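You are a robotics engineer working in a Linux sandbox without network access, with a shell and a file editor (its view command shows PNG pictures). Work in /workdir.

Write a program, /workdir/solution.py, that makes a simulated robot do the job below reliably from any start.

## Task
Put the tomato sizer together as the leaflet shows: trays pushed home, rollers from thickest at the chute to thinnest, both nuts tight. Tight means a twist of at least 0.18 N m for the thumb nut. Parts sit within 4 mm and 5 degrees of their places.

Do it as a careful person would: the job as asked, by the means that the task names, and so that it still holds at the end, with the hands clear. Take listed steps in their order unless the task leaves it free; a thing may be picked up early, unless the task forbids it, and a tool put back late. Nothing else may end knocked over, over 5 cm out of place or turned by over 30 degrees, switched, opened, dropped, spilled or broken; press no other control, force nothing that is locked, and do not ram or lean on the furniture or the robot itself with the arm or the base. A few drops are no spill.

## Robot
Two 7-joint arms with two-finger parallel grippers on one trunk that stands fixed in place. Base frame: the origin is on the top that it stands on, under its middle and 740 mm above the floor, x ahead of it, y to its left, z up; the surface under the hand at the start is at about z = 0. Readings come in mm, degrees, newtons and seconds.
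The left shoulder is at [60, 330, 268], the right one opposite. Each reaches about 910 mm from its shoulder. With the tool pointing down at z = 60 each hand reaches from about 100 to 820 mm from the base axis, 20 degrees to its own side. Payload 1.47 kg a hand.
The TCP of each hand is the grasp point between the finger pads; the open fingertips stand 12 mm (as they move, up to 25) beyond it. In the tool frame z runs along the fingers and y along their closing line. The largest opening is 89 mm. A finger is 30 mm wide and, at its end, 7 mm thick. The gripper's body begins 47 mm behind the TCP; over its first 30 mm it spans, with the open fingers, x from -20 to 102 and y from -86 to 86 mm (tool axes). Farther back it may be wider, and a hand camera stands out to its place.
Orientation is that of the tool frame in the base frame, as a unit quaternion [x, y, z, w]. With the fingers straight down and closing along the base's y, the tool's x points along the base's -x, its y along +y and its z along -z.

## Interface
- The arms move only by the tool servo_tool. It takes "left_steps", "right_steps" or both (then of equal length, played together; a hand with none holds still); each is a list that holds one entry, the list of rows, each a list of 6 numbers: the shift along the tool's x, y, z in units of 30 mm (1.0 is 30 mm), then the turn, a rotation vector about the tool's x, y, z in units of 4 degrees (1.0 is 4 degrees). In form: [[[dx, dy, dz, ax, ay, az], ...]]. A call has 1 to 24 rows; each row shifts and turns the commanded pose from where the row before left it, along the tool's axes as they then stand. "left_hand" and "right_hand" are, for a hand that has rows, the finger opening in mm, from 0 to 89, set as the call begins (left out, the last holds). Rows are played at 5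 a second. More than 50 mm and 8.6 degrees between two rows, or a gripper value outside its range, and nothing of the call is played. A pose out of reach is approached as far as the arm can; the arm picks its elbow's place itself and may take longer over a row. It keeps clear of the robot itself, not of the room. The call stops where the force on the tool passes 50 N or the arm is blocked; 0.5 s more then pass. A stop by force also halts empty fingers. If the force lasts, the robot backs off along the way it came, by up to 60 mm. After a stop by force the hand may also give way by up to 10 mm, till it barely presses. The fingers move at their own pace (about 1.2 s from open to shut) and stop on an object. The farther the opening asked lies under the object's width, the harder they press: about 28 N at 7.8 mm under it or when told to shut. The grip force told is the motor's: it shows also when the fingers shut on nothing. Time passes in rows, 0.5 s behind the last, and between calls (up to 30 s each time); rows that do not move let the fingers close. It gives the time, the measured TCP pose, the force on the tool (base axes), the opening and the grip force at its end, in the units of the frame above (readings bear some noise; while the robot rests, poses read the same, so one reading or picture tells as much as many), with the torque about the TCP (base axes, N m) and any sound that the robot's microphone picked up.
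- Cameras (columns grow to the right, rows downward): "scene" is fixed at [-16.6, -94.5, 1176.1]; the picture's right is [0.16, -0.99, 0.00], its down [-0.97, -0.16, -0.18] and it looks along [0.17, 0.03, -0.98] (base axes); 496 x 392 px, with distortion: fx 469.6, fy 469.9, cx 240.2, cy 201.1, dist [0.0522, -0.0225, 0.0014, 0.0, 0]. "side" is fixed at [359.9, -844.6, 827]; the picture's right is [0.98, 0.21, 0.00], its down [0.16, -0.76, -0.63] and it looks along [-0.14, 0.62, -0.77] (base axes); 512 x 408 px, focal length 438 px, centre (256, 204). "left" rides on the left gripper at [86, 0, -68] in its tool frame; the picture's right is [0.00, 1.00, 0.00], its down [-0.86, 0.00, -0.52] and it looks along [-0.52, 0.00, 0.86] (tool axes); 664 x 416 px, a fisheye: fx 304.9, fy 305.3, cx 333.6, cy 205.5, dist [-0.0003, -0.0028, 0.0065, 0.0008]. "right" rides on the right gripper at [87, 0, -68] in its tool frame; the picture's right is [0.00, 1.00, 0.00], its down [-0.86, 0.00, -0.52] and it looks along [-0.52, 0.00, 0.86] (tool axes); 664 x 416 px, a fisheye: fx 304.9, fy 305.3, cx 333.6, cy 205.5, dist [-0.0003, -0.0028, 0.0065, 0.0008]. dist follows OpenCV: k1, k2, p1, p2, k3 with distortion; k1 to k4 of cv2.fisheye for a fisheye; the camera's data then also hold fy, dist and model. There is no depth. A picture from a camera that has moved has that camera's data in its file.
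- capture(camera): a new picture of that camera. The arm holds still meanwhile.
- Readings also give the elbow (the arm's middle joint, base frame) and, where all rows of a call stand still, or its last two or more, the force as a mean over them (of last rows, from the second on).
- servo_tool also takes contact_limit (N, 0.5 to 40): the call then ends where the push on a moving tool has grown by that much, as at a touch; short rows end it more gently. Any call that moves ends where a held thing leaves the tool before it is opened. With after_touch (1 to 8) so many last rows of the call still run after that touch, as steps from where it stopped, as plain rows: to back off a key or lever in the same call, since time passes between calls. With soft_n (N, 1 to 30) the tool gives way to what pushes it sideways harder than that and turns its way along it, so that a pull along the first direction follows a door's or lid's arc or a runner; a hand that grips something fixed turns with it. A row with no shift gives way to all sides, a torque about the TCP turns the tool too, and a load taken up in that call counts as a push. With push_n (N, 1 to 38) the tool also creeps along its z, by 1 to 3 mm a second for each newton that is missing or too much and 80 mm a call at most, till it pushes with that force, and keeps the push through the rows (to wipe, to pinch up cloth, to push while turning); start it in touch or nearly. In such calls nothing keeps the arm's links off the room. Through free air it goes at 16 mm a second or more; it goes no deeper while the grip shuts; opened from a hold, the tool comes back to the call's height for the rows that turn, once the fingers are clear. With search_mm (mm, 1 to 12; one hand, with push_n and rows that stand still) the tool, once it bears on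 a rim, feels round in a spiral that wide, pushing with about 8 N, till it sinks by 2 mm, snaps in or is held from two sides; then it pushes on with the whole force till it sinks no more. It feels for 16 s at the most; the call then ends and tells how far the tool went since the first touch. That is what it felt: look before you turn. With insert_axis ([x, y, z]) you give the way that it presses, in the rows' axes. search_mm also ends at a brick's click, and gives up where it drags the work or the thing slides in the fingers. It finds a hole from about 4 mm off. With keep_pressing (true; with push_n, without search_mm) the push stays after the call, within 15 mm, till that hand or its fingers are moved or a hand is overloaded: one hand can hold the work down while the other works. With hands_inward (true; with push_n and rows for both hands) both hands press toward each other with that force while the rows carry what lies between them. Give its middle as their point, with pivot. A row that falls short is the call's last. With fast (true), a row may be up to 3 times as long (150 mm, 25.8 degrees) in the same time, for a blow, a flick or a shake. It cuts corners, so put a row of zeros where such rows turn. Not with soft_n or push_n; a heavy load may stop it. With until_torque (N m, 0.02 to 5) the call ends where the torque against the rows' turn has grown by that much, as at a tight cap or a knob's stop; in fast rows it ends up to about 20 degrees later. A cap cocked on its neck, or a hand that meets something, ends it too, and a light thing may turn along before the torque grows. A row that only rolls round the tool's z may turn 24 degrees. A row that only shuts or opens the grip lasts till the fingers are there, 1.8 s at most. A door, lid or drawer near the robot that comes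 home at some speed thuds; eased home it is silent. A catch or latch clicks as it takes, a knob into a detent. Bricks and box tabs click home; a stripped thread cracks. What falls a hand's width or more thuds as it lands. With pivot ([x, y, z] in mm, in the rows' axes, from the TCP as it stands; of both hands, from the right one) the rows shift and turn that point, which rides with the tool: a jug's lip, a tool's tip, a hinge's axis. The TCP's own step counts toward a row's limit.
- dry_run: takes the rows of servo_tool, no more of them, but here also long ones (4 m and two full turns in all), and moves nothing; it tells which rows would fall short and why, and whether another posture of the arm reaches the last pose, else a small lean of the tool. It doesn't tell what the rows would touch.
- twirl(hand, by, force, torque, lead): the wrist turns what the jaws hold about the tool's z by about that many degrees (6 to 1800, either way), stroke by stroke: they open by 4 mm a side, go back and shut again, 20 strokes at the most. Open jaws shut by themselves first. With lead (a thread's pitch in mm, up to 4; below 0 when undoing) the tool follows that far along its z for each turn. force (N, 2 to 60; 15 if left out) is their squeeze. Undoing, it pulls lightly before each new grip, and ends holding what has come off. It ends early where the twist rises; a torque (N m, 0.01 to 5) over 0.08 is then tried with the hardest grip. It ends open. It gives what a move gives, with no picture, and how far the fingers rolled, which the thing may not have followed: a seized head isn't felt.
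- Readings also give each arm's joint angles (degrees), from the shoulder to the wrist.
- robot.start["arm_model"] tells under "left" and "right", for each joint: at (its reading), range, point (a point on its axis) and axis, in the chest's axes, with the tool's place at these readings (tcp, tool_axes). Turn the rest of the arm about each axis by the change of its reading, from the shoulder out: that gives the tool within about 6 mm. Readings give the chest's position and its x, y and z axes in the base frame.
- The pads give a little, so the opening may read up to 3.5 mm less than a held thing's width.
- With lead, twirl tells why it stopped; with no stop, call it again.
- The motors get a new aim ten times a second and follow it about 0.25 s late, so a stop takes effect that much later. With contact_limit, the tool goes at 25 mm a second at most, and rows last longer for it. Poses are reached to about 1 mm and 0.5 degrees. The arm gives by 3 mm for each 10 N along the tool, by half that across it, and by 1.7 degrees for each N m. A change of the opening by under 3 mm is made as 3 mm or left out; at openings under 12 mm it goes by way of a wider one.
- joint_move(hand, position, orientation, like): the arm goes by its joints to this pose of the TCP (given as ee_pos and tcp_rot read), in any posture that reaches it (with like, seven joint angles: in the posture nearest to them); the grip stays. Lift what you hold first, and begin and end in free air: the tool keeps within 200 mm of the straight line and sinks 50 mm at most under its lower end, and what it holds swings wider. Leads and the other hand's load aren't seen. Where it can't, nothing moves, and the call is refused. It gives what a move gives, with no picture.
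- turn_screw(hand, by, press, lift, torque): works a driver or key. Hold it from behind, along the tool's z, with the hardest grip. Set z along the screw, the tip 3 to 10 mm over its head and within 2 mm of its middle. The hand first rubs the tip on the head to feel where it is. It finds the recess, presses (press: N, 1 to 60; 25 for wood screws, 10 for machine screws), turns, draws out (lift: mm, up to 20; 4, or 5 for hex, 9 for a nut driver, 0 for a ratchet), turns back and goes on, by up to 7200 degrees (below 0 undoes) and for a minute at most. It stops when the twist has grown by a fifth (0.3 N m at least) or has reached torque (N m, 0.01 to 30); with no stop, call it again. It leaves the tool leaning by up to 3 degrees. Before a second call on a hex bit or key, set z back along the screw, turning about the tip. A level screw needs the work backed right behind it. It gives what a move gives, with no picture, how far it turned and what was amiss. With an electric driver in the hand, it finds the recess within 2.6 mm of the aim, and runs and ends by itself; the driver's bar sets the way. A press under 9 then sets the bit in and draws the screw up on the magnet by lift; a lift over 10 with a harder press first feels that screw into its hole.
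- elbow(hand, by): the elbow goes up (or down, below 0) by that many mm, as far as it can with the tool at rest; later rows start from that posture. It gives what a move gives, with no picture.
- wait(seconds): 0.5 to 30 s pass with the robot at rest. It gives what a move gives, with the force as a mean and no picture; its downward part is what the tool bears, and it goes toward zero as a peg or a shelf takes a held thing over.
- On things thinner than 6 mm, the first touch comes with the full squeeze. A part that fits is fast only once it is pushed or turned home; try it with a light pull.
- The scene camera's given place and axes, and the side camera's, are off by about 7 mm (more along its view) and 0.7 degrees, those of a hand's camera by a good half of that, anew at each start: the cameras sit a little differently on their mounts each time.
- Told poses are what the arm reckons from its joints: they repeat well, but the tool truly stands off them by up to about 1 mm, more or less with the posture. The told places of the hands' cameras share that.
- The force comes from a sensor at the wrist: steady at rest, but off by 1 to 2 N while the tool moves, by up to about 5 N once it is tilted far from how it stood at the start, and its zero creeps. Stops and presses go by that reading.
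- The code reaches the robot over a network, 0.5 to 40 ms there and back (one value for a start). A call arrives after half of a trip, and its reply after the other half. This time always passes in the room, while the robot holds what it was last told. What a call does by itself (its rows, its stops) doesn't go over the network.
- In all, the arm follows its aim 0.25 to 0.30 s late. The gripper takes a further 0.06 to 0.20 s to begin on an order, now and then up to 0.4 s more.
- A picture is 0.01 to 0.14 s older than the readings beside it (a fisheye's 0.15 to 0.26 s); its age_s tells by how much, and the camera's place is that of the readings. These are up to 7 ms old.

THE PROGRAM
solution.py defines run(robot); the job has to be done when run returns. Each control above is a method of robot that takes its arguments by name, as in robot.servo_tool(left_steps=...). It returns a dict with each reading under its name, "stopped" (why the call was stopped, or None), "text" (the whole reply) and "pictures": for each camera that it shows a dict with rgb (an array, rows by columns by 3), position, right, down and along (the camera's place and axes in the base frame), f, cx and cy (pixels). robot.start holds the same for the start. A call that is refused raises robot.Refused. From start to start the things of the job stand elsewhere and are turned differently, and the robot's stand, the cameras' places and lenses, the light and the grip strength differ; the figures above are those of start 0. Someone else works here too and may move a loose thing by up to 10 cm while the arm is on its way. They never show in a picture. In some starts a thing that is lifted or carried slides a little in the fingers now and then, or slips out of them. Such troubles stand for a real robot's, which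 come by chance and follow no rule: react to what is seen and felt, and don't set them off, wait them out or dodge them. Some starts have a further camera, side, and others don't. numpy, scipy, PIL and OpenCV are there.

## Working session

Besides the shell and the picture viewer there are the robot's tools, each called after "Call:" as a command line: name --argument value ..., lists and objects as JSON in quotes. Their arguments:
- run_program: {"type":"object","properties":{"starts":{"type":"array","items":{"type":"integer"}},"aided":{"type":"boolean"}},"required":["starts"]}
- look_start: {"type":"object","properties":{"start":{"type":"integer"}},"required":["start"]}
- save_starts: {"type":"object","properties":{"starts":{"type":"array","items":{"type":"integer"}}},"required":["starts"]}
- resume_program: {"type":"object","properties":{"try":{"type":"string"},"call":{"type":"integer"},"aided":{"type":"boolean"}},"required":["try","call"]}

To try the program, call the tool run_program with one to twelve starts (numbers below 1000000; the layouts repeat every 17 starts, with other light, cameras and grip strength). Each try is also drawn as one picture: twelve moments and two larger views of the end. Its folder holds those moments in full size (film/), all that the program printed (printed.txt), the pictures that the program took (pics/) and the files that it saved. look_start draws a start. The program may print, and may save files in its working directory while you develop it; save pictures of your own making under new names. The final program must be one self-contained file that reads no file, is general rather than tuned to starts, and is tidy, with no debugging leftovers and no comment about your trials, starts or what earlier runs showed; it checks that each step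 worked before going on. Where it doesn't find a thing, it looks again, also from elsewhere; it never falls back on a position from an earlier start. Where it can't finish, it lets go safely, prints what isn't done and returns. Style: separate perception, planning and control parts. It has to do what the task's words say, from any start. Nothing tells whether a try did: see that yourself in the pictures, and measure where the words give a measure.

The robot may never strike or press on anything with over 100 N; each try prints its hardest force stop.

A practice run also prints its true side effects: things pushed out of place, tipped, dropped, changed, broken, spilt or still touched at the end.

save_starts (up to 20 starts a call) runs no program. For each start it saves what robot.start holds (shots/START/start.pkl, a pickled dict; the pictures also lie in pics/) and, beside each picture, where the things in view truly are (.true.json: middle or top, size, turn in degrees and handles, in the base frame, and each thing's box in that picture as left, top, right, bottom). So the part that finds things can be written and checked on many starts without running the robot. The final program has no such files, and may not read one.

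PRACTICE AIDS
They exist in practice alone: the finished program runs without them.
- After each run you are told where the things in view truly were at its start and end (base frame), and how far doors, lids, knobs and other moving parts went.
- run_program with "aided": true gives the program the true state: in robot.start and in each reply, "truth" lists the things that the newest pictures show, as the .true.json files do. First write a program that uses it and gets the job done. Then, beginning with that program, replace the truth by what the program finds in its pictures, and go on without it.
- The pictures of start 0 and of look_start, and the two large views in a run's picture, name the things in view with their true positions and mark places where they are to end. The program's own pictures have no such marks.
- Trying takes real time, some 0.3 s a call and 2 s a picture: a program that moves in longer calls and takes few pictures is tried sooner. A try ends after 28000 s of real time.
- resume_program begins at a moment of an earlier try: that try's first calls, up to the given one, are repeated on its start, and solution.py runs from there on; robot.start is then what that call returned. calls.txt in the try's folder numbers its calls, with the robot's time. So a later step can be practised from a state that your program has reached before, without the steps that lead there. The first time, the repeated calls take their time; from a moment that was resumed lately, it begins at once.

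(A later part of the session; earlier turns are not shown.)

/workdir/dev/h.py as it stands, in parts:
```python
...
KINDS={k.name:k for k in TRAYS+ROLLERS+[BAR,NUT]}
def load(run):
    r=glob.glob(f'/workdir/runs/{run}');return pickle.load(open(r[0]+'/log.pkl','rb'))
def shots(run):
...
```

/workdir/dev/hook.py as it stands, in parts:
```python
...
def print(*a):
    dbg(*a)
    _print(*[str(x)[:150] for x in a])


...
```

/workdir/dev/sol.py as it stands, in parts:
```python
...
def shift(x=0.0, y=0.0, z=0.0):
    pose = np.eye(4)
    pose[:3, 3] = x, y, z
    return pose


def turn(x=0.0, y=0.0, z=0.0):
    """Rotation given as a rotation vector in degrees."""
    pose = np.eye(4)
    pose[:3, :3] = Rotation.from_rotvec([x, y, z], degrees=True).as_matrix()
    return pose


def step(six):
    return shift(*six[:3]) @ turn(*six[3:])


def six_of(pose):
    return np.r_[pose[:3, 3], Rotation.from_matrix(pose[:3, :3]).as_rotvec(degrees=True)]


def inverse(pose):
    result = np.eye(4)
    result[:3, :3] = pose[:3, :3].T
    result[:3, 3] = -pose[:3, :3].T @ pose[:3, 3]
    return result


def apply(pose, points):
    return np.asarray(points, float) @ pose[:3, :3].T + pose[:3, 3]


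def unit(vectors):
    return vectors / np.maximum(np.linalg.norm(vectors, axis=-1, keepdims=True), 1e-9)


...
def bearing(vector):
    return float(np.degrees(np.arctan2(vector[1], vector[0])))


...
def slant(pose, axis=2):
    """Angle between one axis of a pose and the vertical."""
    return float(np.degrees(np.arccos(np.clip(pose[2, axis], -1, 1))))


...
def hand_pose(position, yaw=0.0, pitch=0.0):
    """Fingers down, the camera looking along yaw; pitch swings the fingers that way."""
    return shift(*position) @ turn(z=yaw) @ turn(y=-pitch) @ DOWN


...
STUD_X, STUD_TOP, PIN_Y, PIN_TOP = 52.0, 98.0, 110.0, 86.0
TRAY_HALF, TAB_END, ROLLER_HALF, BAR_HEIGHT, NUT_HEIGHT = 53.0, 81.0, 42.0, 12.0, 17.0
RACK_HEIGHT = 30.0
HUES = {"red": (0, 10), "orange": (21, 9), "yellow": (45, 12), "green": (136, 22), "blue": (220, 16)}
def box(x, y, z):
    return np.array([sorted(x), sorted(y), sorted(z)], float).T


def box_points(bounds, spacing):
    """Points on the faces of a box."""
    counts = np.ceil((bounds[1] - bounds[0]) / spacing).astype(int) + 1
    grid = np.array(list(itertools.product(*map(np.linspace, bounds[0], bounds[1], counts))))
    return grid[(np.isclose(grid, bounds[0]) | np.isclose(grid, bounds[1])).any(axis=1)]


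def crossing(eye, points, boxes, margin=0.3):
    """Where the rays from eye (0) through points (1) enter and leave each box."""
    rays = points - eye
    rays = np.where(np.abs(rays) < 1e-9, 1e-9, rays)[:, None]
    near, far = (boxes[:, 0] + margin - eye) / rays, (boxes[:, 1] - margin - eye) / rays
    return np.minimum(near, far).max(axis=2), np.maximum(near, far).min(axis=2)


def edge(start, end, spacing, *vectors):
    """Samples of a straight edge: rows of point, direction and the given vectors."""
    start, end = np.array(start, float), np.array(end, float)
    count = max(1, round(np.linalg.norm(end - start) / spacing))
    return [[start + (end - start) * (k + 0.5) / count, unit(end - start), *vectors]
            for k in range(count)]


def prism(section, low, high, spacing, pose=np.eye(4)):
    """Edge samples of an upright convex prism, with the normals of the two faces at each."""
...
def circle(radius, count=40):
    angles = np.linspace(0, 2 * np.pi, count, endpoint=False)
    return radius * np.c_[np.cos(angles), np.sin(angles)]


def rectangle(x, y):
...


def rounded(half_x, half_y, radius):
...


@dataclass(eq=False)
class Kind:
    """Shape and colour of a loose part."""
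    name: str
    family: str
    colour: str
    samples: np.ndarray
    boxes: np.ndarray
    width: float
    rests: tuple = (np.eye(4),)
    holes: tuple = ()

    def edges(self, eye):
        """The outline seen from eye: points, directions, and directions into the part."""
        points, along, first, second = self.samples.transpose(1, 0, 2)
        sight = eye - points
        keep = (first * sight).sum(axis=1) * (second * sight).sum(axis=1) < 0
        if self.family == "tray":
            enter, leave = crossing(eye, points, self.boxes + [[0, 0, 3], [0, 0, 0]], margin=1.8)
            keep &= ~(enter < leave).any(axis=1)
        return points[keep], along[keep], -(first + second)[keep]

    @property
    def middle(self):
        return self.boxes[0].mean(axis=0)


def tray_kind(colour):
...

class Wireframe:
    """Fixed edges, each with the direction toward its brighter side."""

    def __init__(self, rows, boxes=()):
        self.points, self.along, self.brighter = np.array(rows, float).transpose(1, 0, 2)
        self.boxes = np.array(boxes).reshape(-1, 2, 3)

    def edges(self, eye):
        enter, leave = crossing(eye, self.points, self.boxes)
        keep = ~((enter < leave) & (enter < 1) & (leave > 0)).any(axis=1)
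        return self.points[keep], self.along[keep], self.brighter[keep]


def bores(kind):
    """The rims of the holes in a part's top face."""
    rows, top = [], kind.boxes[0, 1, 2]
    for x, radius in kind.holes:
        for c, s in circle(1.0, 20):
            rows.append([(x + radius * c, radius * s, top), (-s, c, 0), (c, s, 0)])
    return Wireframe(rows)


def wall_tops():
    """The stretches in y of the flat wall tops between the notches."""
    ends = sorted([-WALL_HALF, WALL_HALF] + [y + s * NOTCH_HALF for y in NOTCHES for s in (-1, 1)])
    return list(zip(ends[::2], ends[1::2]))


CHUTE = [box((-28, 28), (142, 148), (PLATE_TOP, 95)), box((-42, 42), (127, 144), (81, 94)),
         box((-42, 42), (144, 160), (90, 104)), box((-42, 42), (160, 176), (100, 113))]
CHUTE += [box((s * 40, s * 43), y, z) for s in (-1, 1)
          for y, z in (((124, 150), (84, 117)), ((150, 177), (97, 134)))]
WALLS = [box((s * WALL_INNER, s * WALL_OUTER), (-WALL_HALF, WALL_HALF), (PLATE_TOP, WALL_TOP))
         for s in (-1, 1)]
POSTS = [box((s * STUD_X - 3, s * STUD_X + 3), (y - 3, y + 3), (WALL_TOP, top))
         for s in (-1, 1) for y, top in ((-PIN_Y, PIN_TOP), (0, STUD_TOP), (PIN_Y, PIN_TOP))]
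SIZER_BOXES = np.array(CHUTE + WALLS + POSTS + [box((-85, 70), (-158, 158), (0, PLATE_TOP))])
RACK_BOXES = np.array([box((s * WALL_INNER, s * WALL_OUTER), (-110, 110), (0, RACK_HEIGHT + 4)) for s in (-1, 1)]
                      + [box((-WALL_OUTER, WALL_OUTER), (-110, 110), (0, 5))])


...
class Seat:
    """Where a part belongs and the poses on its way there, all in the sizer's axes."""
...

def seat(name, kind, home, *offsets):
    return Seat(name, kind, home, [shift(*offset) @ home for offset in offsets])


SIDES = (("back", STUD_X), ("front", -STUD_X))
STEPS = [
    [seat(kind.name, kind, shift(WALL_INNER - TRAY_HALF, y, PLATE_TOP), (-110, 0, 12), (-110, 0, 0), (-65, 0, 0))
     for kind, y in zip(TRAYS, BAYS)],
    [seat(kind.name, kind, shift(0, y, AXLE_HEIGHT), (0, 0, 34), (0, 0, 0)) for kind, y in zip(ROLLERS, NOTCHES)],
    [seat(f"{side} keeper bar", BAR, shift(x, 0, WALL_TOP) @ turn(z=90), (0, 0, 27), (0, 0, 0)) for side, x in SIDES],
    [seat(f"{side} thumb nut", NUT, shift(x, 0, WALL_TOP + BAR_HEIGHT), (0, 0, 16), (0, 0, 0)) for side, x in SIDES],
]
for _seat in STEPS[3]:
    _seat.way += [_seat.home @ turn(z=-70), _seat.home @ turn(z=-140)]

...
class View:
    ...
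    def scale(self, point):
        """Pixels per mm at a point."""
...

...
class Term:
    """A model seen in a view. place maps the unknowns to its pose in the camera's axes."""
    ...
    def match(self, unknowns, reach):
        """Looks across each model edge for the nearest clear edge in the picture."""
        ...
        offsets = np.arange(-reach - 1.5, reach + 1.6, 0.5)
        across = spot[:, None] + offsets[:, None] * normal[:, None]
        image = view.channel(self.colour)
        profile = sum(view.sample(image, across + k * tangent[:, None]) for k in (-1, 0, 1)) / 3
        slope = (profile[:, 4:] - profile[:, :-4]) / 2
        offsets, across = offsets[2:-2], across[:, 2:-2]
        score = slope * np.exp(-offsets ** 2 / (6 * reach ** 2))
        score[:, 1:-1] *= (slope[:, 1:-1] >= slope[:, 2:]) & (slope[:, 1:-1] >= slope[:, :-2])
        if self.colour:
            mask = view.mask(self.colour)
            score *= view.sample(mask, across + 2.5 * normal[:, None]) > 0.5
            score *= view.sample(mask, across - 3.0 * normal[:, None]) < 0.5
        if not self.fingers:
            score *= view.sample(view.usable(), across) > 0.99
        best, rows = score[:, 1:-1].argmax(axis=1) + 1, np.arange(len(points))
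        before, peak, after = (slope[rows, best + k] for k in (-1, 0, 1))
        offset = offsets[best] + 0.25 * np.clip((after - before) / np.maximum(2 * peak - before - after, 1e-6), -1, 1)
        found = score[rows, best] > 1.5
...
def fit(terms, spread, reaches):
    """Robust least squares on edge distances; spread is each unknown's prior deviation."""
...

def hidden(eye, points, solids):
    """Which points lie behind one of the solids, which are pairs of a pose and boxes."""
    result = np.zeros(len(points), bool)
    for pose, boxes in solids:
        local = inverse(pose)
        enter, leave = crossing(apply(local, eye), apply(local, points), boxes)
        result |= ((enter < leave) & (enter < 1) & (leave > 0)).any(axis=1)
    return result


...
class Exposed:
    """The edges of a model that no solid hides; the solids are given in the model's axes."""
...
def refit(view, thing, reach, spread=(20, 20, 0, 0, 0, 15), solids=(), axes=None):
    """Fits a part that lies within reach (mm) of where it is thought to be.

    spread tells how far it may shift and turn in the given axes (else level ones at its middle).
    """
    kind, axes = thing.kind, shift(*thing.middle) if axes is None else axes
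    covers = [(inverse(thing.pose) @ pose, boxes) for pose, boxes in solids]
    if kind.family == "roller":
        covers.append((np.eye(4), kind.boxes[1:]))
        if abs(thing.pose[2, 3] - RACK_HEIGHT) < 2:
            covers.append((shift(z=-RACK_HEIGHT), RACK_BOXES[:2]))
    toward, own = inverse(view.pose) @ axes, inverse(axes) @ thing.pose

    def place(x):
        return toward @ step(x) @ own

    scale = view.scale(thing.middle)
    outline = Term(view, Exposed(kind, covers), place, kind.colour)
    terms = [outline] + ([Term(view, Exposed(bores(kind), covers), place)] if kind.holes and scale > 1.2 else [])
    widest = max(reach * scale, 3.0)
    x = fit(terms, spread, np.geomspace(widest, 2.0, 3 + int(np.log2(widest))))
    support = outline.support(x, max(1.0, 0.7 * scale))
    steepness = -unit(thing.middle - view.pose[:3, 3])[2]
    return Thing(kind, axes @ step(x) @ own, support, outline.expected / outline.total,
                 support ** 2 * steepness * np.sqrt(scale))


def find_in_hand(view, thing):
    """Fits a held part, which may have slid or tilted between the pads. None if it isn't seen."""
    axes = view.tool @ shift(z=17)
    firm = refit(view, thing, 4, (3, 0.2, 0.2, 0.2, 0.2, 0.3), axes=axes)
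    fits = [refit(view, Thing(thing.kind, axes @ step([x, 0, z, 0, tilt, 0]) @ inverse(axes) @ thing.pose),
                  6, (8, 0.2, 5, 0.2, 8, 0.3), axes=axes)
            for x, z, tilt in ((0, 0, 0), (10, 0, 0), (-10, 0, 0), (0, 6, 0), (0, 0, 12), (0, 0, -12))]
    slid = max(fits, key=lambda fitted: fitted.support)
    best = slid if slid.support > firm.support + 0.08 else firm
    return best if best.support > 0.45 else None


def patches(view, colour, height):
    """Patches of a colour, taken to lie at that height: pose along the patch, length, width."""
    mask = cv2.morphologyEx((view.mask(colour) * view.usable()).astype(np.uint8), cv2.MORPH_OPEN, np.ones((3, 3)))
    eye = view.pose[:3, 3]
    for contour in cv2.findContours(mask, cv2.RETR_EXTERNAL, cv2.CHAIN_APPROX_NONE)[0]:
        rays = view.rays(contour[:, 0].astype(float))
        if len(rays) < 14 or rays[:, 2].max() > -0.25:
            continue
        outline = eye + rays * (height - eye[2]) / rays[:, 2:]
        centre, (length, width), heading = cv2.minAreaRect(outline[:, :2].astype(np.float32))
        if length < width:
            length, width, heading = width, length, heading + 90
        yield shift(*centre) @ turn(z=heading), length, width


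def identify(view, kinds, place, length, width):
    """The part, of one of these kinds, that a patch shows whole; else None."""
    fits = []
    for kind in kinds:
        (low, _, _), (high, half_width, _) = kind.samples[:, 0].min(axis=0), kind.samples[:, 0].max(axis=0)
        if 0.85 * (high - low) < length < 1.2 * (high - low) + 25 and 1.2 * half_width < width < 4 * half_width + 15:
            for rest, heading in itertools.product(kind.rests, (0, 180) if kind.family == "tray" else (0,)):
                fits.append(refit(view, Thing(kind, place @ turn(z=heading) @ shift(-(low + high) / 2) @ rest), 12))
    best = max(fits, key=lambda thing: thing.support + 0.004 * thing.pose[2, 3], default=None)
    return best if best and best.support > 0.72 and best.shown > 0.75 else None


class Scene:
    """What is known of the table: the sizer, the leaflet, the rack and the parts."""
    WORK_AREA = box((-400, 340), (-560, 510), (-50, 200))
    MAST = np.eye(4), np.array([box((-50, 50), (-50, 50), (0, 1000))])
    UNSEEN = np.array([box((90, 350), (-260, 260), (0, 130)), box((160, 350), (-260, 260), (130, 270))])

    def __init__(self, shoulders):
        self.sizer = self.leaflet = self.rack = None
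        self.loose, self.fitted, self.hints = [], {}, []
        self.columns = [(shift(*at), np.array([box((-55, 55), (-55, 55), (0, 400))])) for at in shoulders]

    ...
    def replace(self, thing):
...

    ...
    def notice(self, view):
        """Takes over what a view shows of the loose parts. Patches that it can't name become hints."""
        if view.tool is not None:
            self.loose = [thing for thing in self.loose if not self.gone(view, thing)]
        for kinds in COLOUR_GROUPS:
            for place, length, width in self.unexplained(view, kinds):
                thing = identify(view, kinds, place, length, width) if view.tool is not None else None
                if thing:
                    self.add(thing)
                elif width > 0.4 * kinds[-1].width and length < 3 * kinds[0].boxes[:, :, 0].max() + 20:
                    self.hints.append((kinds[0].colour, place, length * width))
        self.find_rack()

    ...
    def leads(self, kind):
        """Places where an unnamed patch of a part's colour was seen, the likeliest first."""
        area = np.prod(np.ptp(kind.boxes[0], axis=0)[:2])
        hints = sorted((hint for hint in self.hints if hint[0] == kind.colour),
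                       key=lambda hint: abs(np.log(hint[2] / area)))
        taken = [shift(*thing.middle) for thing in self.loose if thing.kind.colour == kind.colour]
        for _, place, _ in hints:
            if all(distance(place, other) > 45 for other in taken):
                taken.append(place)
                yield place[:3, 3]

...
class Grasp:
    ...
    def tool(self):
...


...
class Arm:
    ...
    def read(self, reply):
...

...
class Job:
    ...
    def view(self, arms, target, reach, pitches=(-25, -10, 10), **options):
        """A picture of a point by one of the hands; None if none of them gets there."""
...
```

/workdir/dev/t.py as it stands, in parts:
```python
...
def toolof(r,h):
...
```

View /workdir/v/m1.png

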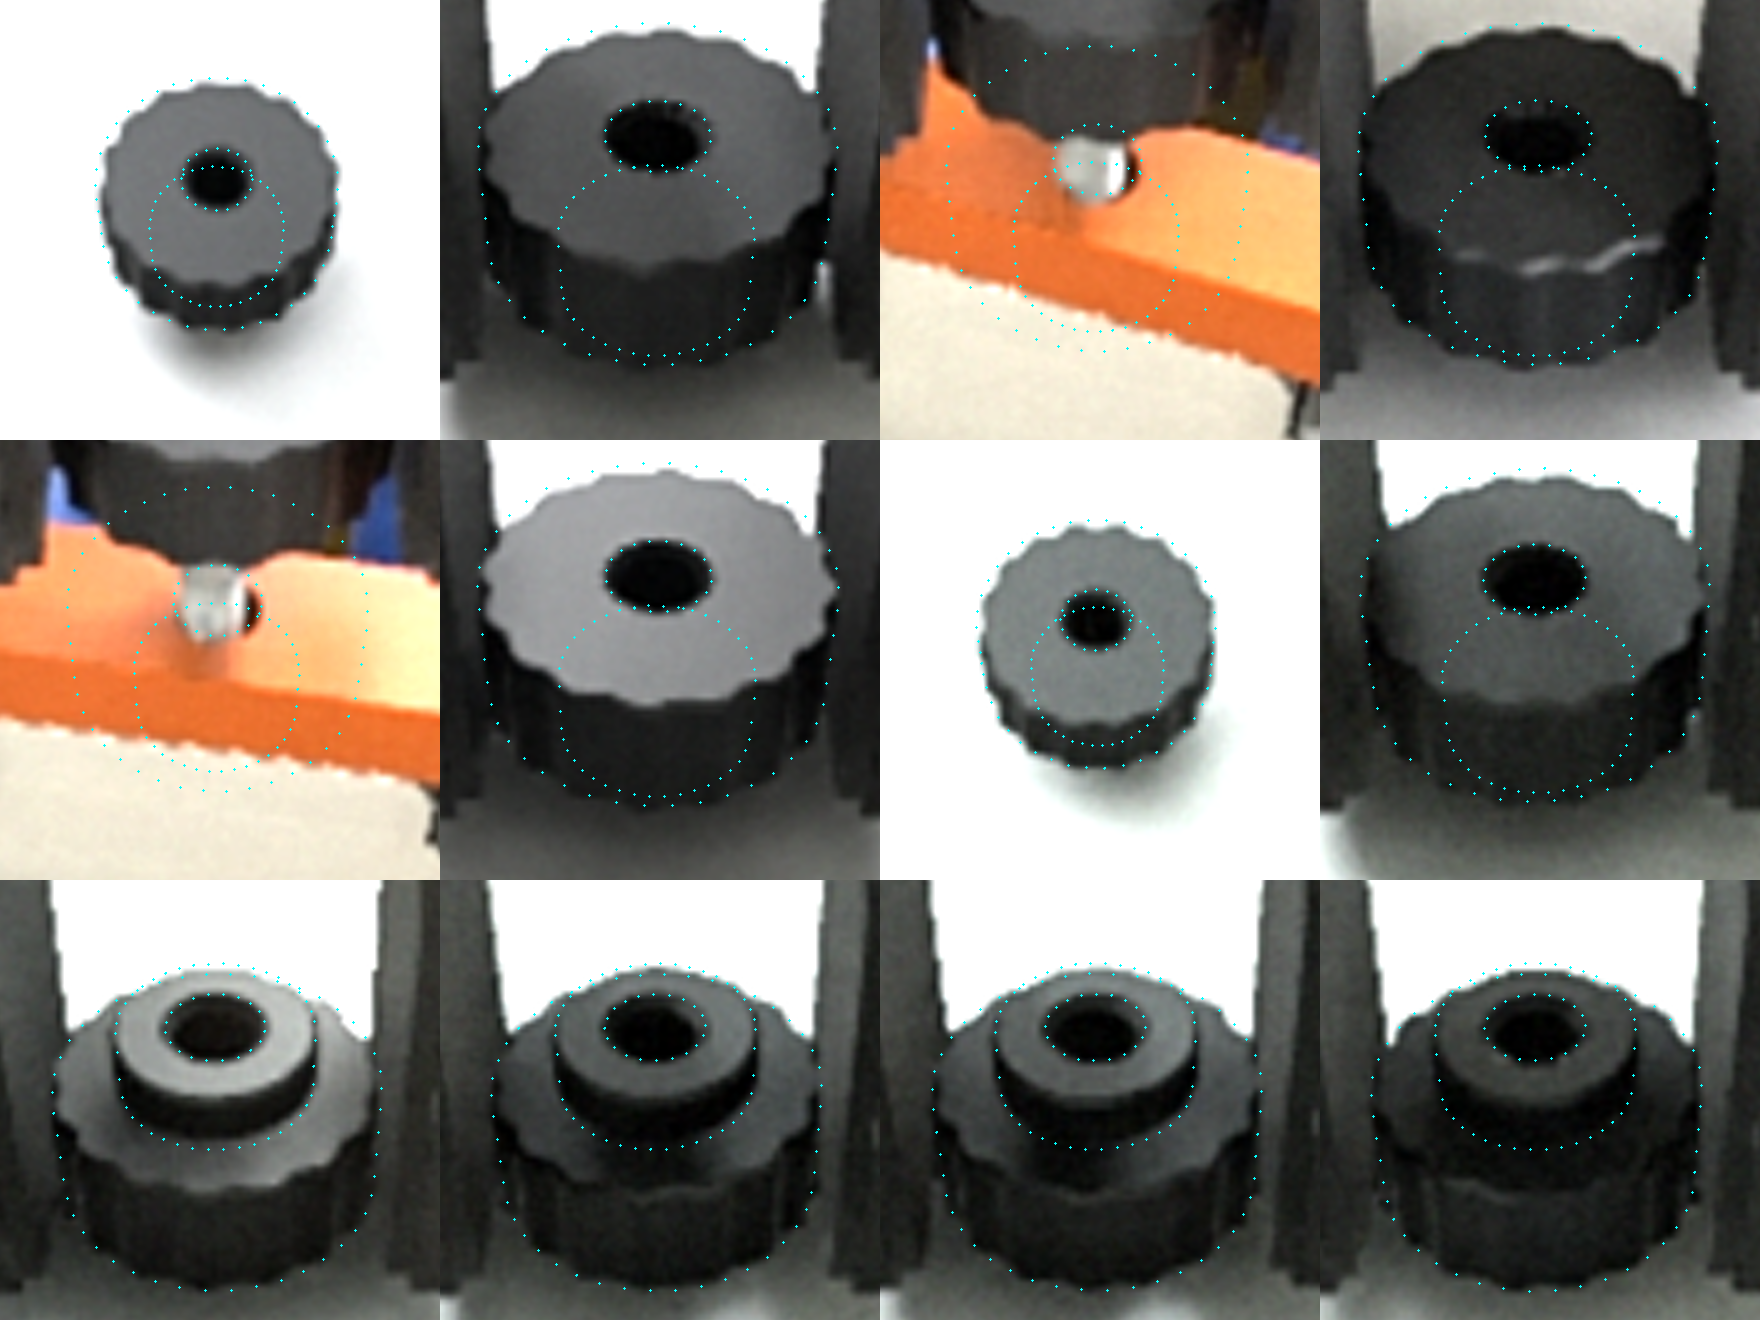

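```bash
cd /workdir && python - <<'E'
p='/workdir/src/b_models.py';s=open(p).read()
a=s.index('@dataclass(eq=False)\nclass Kind');b=s.index('def wall_tops')
new='''class Wireframe:
    """Fixed edges, each with the direction toward its brighter side."""

    def __init__(self, rows, boxes=()):
        self.points, self.along, self.brighter = np.array(rows, float).reshape(-1, 3, 3).transpose(1, 0, 2)
        self.boxes = np.array(boxes).reshape(-1, 2, 3)

    def edges(self, eye):
        enter, leave = crossing(eye, self.points, self.boxes)
        keep = ~((enter < leave) & (enter < 1) & (leave > 0)).any(axis=1)
        return self.points[keep], self.along[keep], self.brighter[keep]


def bore(x, radius, height):
    """Wireframe rows for the rims of an upright hole through a part."""
    return [[(x + radius * c, radius * s, z), (-s, c, 0), (c, s, 0)] for c, s in circle(1.0, 20) for z in (0, height)]


def pierces(eye, points, piece):
    """Which of the rays from eye through points meet a prism."""
    normals = np.unique(piece[:, 2:].reshape(-1, 3).round(4), axis=0)
    room = (piece[:, 0] @ normals.T).max(axis=0) + 0.3 - normals @ eye
    pace = (points - eye) @ normals.T + 1e-9
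    return np.where(pace < 0, room / pace, 0).max(axis=1) < np.where(pace > 0, room / pace, np.inf).min(axis=1)


@dataclass(eq=False)
class Kind:
    """A loose part: its prisms and marks for seeing it, its boxes for keeping clear of it.

    rests are the ways it is laid out, upsets the further ways it can lie after a fall.
    """
    name: str
    family: str
    colour: str
    pieces: list
    boxes: np.ndarray
    marks: list
    rests: tuple = (np.eye(4),)
    upsets: tuple = ()

    def __post_init__(self):
        self.marks = Wireframe(self.marks, self.boxes[:1])
        self.middle, self.size = self.boxes[0].mean(axis=0), np.ptp(self.boxes[0], axis=0)
        self.corners = np.vstack([piece[:, 0] for piece in self.pieces])
        self.upsets = tuple(self.laid(turn(*angles)) for angles in self.upsets)

    def laid(self, pose):
        """The pose raised or lowered till the part touches the table."""
        return shift(z=-apply(pose, box_points(self.boxes[0], 500))[:, 2].min()) @ pose

    def edges(self, eye):
        """The outline seen from eye: points, directions, and directions into the part."""
        rows = []
        for piece in self.pieces:
            sight = eye - piece[:, 0]
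            outline = piece[(piece[:, 2] * sight).sum(axis=1) * (piece[:, 3] * sight).sum(axis=1) < 0]
            for other in self.pieces:
                if other is not piece:
                    outline = outline[~pierces(eye, outline[:, 0], other)]
            rows.append(outline)
        points, along, first, second = np.vstack(rows).transpose(1, 0, 2)
        return points, along, -(first + second)


def tray_kind(colour):
    pieces = [prism(rounded(TRAY_HALF, 24.8, 4.6), 3.5, 34, 4),
              prism(rectangle((1 - TAB_END, -TRAY_HALF), (-4.5, 4.5)), 12, 32, 3)]
    boxes = [box((-TRAY_HALF, TRAY_HALF), (-25, 25), (0, 34)), box((-TAB_END, -TRAY_HALF), (-5, 5), (12, 32))]
    rim = [row for s in (-1, 1) for row in edge((-45, s * 22.3, 34), (45, s * 22.3, 34), 6, (0, s, 0))
           + edge((s * 50.3, -18, 34), (s * 50.3, 18, 34), 6, (s, 0, 0))]
    return Kind(f"{colour} tray", "tray", colour, pieces, np.array(boxes), rim,
                upsets=((90, 0, 0), (-90, 0, 0), (0, 180, 0), (0, 90, 0)))


def roller_kind(name, diameter):
    r = diameter / 2
    body = prism(circle(r - 0.15), 0.5 - ROLLER_HALF, ROLLER_HALF - 0.5, 4, turn(y=90))
    boxes = [box((-ROLLER_HALF, ROLLER_HALF), (-r, r), (-r, r))]
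    boxes += [box((s * ROLLER_HALF, s * 62), (-4, 4), (-4, 4)) for s in (-1, 1)]
    return Kind(f"{name} roller", "roller", "blue", [body], np.array(boxes), [], (shift(z=RACK_HEIGHT), shift(z=r)))


TRAYS = [tray_kind(colour) for colour in ("green", "yellow", "red")]
ROLLERS = [roller_kind(*entry) for entry in
           (("thickest", 40.0), ("thick", 34.0), ("thin", 28.0), ("thinnest", 22.0))]
BAR = Kind("keeper bar", "bar", "orange", [prism(rectangle((-124.6, 124.6), (-7.9, 7.9)), 0.4, BAR_HEIGHT, 3)],
           np.array([box((-125, 125), (-8, 8), (0, BAR_HEIGHT))]),
           bore(0, 3.6, BAR_HEIGHT) + bore(PIN_Y, 3.2, BAR_HEIGHT) + bore(-PIN_Y, 3.2, BAR_HEIGHT),
           upsets=((90, 0, 0),))
NUT = Kind("thumb nut", "nut", "black", [prism(circle(13.4), 5.2, 16.8, 3), prism(circle(7.9, 24), 0.2, 5.2, 3)],
           np.array([box((-14, 14), (-14, 14), (0, NUT_HEIGHT))]), bore(0, 4.0, NUT_HEIGHT),
           upsets=((0, 180, 0), (0, 90, 0)))
COLOUR_GROUPS = [[kind] for kind in TRAYS] + [ROLLERS, [BAR], [NUT]]


'''
s=s[:a]+new+s[b:]
s=s.replace('''for _seat in STEPS[3]:
    _seat.way += [_seat.home @ turn(z=-70), _seat.home @ turn(z=-140)]''','')
s=s.replace("(0, 0, 16), (0, 0, 0)) for side, x in SIDES],","(0, 0, 16), (0, 0, 0), (0, 0, 0, -70), (0, 0, 0, -140))\n     for side, x in SIDES],")
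s=s.replace('''def seat(name, kind, home, *offsets):
    return Seat(name, kind, home, [shift(*offset) @ home for offset in offsets])
''','''def seat(name, kind, home, *offsets):
    """An offset is a shift from home and, for starting a thread, a turn."""
    return Seat(name, kind, home, [shift(*offset[:3]) @ home @ turn(0, 0, *offset[3:]) for offset in offsets])
''')
open(p,'w').write(s.rstrip()+'\n')

p='/workdir/src/c_see.py';s=open(p).read()
s=s.replace('''        if self.colour:
            mask = view.mask(self.colour)''','''        if self.colour in HUES:
            mask = view.mask(self.colour)''')
a=s.index('@dataclass(eq=False)\nclass Thing');b=s.index('def hidden(')
s=s[:a]+'''@dataclass(eq=False)
class Thing:
    """A part at a pose, with the shares of its outline and of its marks that a picture confirmed."""
    kind: Kind
    pose: np.ndarray
    support: float = 1.0
    marked: float = 0.5
    shown: float = 1.0
    quality: float = 0.0

    @property
    def middle(self):
        return apply(self.pose, self.kind.middle)

    @property
    def upright(self):
        return slant(self.pose) < 25

    @property
    def merit(self):
        return self.support + 0.4 * self.marked

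    def overlaps(self, other):
        return (np.abs(apply(inverse(self.pose), other.middle) - self.kind.middle) < self.kind.size / 2 + 8).all()


'''+s[b:]
a=s.index("    scale = view.scale(thing.middle)\n    outline = Term");b=s.index('def patches(')
s=s[:a]+'''    scale = view.scale(thing.middle)
    outline, marks = Term(view, Exposed(kind, covers), place, kind.colour), Term(view, Exposed(kind.marks, covers), place)
    terms = [outline, marks] if scale > 1.1 and kind.family != "tray" else [outline]
    widest, tolerance = max(reach * scale, 3.0), max(1.0, 0.7 * scale)
    x = fit(terms, spread, np.geomspace(widest, 2.0, 3 + int(np.log2(widest))))
    marks.match(x, 2.0)
    support = outline.support(x, tolerance)
    steepness = -unit(thing.middle - view.pose[:3, 3])[2]
    return Thing(kind, axes @ step(x) @ own, support, marks.support(x, tolerance) if marks.expected > 6 else 0.5,
                 outline.expected / outline.total, support ** 2 * steepness * np.sqrt(scale))


def find_in_hand(view, thing, solids, lifted):
    """Fits a held part. Still on its ground it may lie off centre; lifted it may have sunk or tilted."""
    axes = shift(*apply(view.tool, [0, 0, 17])) @ turn(z=bearing(view.tool[:, 1]) - 90)
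    if lifted:
        spread = {"nut": (0, 0.2, 5, 0, 0, 0), "bar": (0, 0.2, 5, 0, 5, 0.3)}.get(thing.kind.family, (1, 0.2, 5, 0, 5, 0.3))
        starts = [shift(z=z) @ turn(y=tilt * spread[4]) for z, tilt in ((0, 0), (-5, 0), (-3, 1.5), (-3, -1.5))]
    else:
        spread, starts = (5, 0.2, 0, 0, 0, 0.3), [shift(x=x) for x in (0, 6, -6)]
    fits = [refit(view, Thing(thing.kind, axes @ start @ inverse(axes) @ thing.pose), 4, spread, solids, axes)
            for start in starts]
    return max(fits, key=lambda fitted: fitted.merit + 0.05 * (fitted is fits[0]))


'''+s[b:]
a=s.index('def identify(');b=s.index('class Scene:')
s=s[:a]+'''def identify(view, kinds, upset, place, length, width):
    """The part, of one of these kinds, that a patch shows whole; else None. upset kinds may lie any way up."""
    fits = []
    for kind in kinds:
        for rest, heading in itertools.product(kind.rests + kind.upsets * (kind in upset), (0, 90, 180, 270)):
            pose = turn(z=heading) @ rest
            low, high = (limit(apply(pose, kind.corners), axis=0) for limit in (np.min, np.max))
            size, symmetric = high - low, kind.family in ("roller", "bar") or kind is NUT and abs(rest[2, 2]) > 0.9
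            if (size[0] > size[1] - 14 and heading < (90 if symmetric else 360)
                    and 0.85 * size[0] < length < 1.2 * size[0] + 25 and 0.6 * size[1] < width < 2 * size[1] + 15):
                fits.append(refit(view, Thing(kind, place @ shift(*-(low + high)[:2] / 2) @ pose), 12))
    best = max(fits, key=lambda thing: thing.merit + 0.06 * thing.upright + 0.004 * thing.pose[2, 3] * thing.upright,
               default=None)
    return best if best and best.support > 0.72 and best.shown > 0.75 else None


'''+s[b:]
s=s.replace("self.loose, self.fitted, self.hints = [], {}, []","self.loose, self.fitted, self.hints, self.upset = [], {}, [], set()")
s=s.replace("identify(view, kinds, place, length, width) if","identify(view, kinds, self.upset, place, length, width) if")
s=s.replace("width > 0.4 * kinds[-1].width and length < 3 * kinds[0].boxes[:, :, 0].max() + 20","width > 0.4 * kinds[-1].size[1] and length < 1.5 * kinds[0].size[0] + 30")
s=s.replace("area = np.prod(np.ptp(kind.boxes[0], axis=0)[:2])","area = kind.size[0] * kind.size[1]")
open(p,'w').write(s)
E
cat src/a_base.py src/b_models.py src/c_see.py > dev/sol.py
cat > dev/t11.py <<'E'
from h import *
import collections
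def sizer_of(run): return [r['sizer'] for n,kw,r in load(run) if n=='note' and kw=='confirm'][0]
E=collections.defaultdict(list)
for run in sys.argv[1:]:
  F=sizer_of(run);prev=None
  for i,c,last,make,(tag,d),truth in shots(run):
    if c in('left','right') and last[c+'_finger_gap']<55 and truth:
        T=toolof(last,c);tip=apply(T,[0,0,17]);t=min(truth,key=lambda t:np.linalg.norm(np.array(t['centre'])-tip))
        if np.linalg.norm(np.array(t['centre'])-tip)>45 or (t['tilt']>90 and 'nut' in t['name']): continue
        lifted=T[2,3]>48
        if not lifted:
            if tag!='hold': 
                if 'nut' not in t['name']: prev=None;continue
                d=dict(kind='thumb nut',hand=hand_pose([0,0,29.4]))
            k=KINDS[d['kind']];hand=d['hand']
        elif prev is None: continue
        else: k,hand=prev
        v=make();P=T@inverse(hand)
        if not lifted and k.family!='roller': P=shift(z=-P[2,3])@P
        th=find_in_hand(v,Thing(k,P),[(F,SIZER_BOXES)],lifted);prev=k,inverse(th.pose)@T
        m=k.middle+([-14,0,0] if k.family=='tray' else 0);e=apply(inverse(T)@th.pose,m)-apply(inverse(T),t['centre'])
        E[k.family,lifted].append([*e,th.support,th.marked])
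        if abs(e).max()>1.6 or th.support<.6 or th.marked<.45 and k.family!='tray': print(run,i,k.name,lifted,e,round(th.support,2),round(th.marked,2),six_of(inverse(P)@th.pose),t['tilt'])
for k,e in sorted(E.items()): e=np.array(e);print(k,len(e),e.mean(0),e.std(0),e[:,3:].min(0))
E
python dev/t11.py 014_start{1,2,3,4,5,6}
```

```text
014_start1 303 thumb nut False [-1.64 -0.37  0.5 ] 0.83 1.0 [-0.13  1.07  0.   -0.    0.   -0.  ] 0
014_start2 80 green tray False [-0.28 -0.6   0.04] 0.54 0.79 [ 0.43  0.14  0.   -0.   -0.    0.07] 0
014_start2 263 thin roller False [ 2.92 -0.57 -1.31] 0.81 0.5 [-1.89 -0.05  0.    0.   -0.    0.03] 11
014_start2 291 thinnest roller True [ 0.61 -0.73 -1.71] 0.98 0.5 [ 0.56 -0.1  -0.8  -0.01 -2.64 -0.2 ] 12
014_start2 416 thumb nut True [-0.04 -0.9   0.34] 0.5 1.0 [ 0.   -0.02  0.07  0.   -0.    0.  ] 3
014_start2 466 thumb nut False [-2.13  0.04  0.5 ] 0.97 1.0 [-0.21  1.19 -0.   -0.   -0.    0.  ] 0
014_start3 238 thick roller False [ 1.72 -0.28 -0.45] 0.84 0.5 [-0.97 -0.03  0.    0.    0.    0.02] 11
014_start3 261 thin roller False [ 1.63 -0.62 -0.1 ] 0.84 0.5 [-0.48 -0.05  0.    0.    0.    0.11] 12
014_start3 295 thinnest roller False [ 1.69  0.16 -0.87] 0.73 0.5 [ 2.6   0.01  0.   -0.   -0.    0.07] 11
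014_start4 161 red tray True [0.91 0.14 1.93] 0.97 0.56 [ 0.41  0.01 -0.96  0.   -0.65 -0.09] 0
014_start4 188 thickest roller False [ 1.73  0.54 -0.41] 0.82 0.5 [-1.52 -0.05  0.01 -0.   -0.   -0.  ] 11
014_start6 190 thick roller False [-3.16 -0.48  1.54] 0.87 0.5 [-4.42  0.07  0.01 -0.    0.   -0.08] 11
014_start6 362 thumb nut False [-1.62 -0.04  0.95] 0.79 0.95 [-1.61  0.64 -0.   -0.   -0.   -0.  ] 0
014_start6 367 thumb nut True [-2.35 -0.36  1.57] 0.55 1.0 [-0.   -0.01 -0.11  0.    0.    0.  ] 0
014_start6 372 thumb nut True [-2.2   0.19  1.3 ] 0.54 1.0 [ 0.    0.01  0.02  0.   -0.   -0.  ] 0
('bar', np.False_) 11 [-0.24 -0.05 -0.    1.    0.95] [0.52 0.51 0.   0.   0.09] [0.99 0.68]
('bar', np.True_) 9 [-0.23 -0.09  0.07  0.98  0.99] [0.43 0.22 0.22 0.03 0.01] [0.9  0.97]
('nut', np.False_) 23 [-0.56 -0.21  0.52  0.95  0.99] [0.9  0.66 0.09 0.08 0.03] [0.66 0.85]
('nut', np.True_) 29 [-0.36 -0.41  0.15  0.86  0.96] [0.85 0.55 0.48 0.17 0.1 ] [0.5 0.6]
('roller', np.False_) 21 [ 0.68 -0.24 -0.28  0.85  0.5 ] [1.23 0.36 0.61 0.08 0.  ] [0.71 0.5 ]
('roller', np.True_) 21 [ 0.14 -0.08 -0.7   0.98  0.5 ] [0.64 0.42 0.55 0.02 0.  ] [0.92 0.5 ]
('tray', np.False_) 20 [ 0.15 -0.03  0.07  0.88  0.66] [0.57 0.51 0.24 0.12 0.18] [0.54 0.35]
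('tray', np.True_) 21 [ 0.26 -0.03  0.43  0.94  0.64] [0.39 0.51 0.49 0.1  0.14] [0.6  0.44]
```

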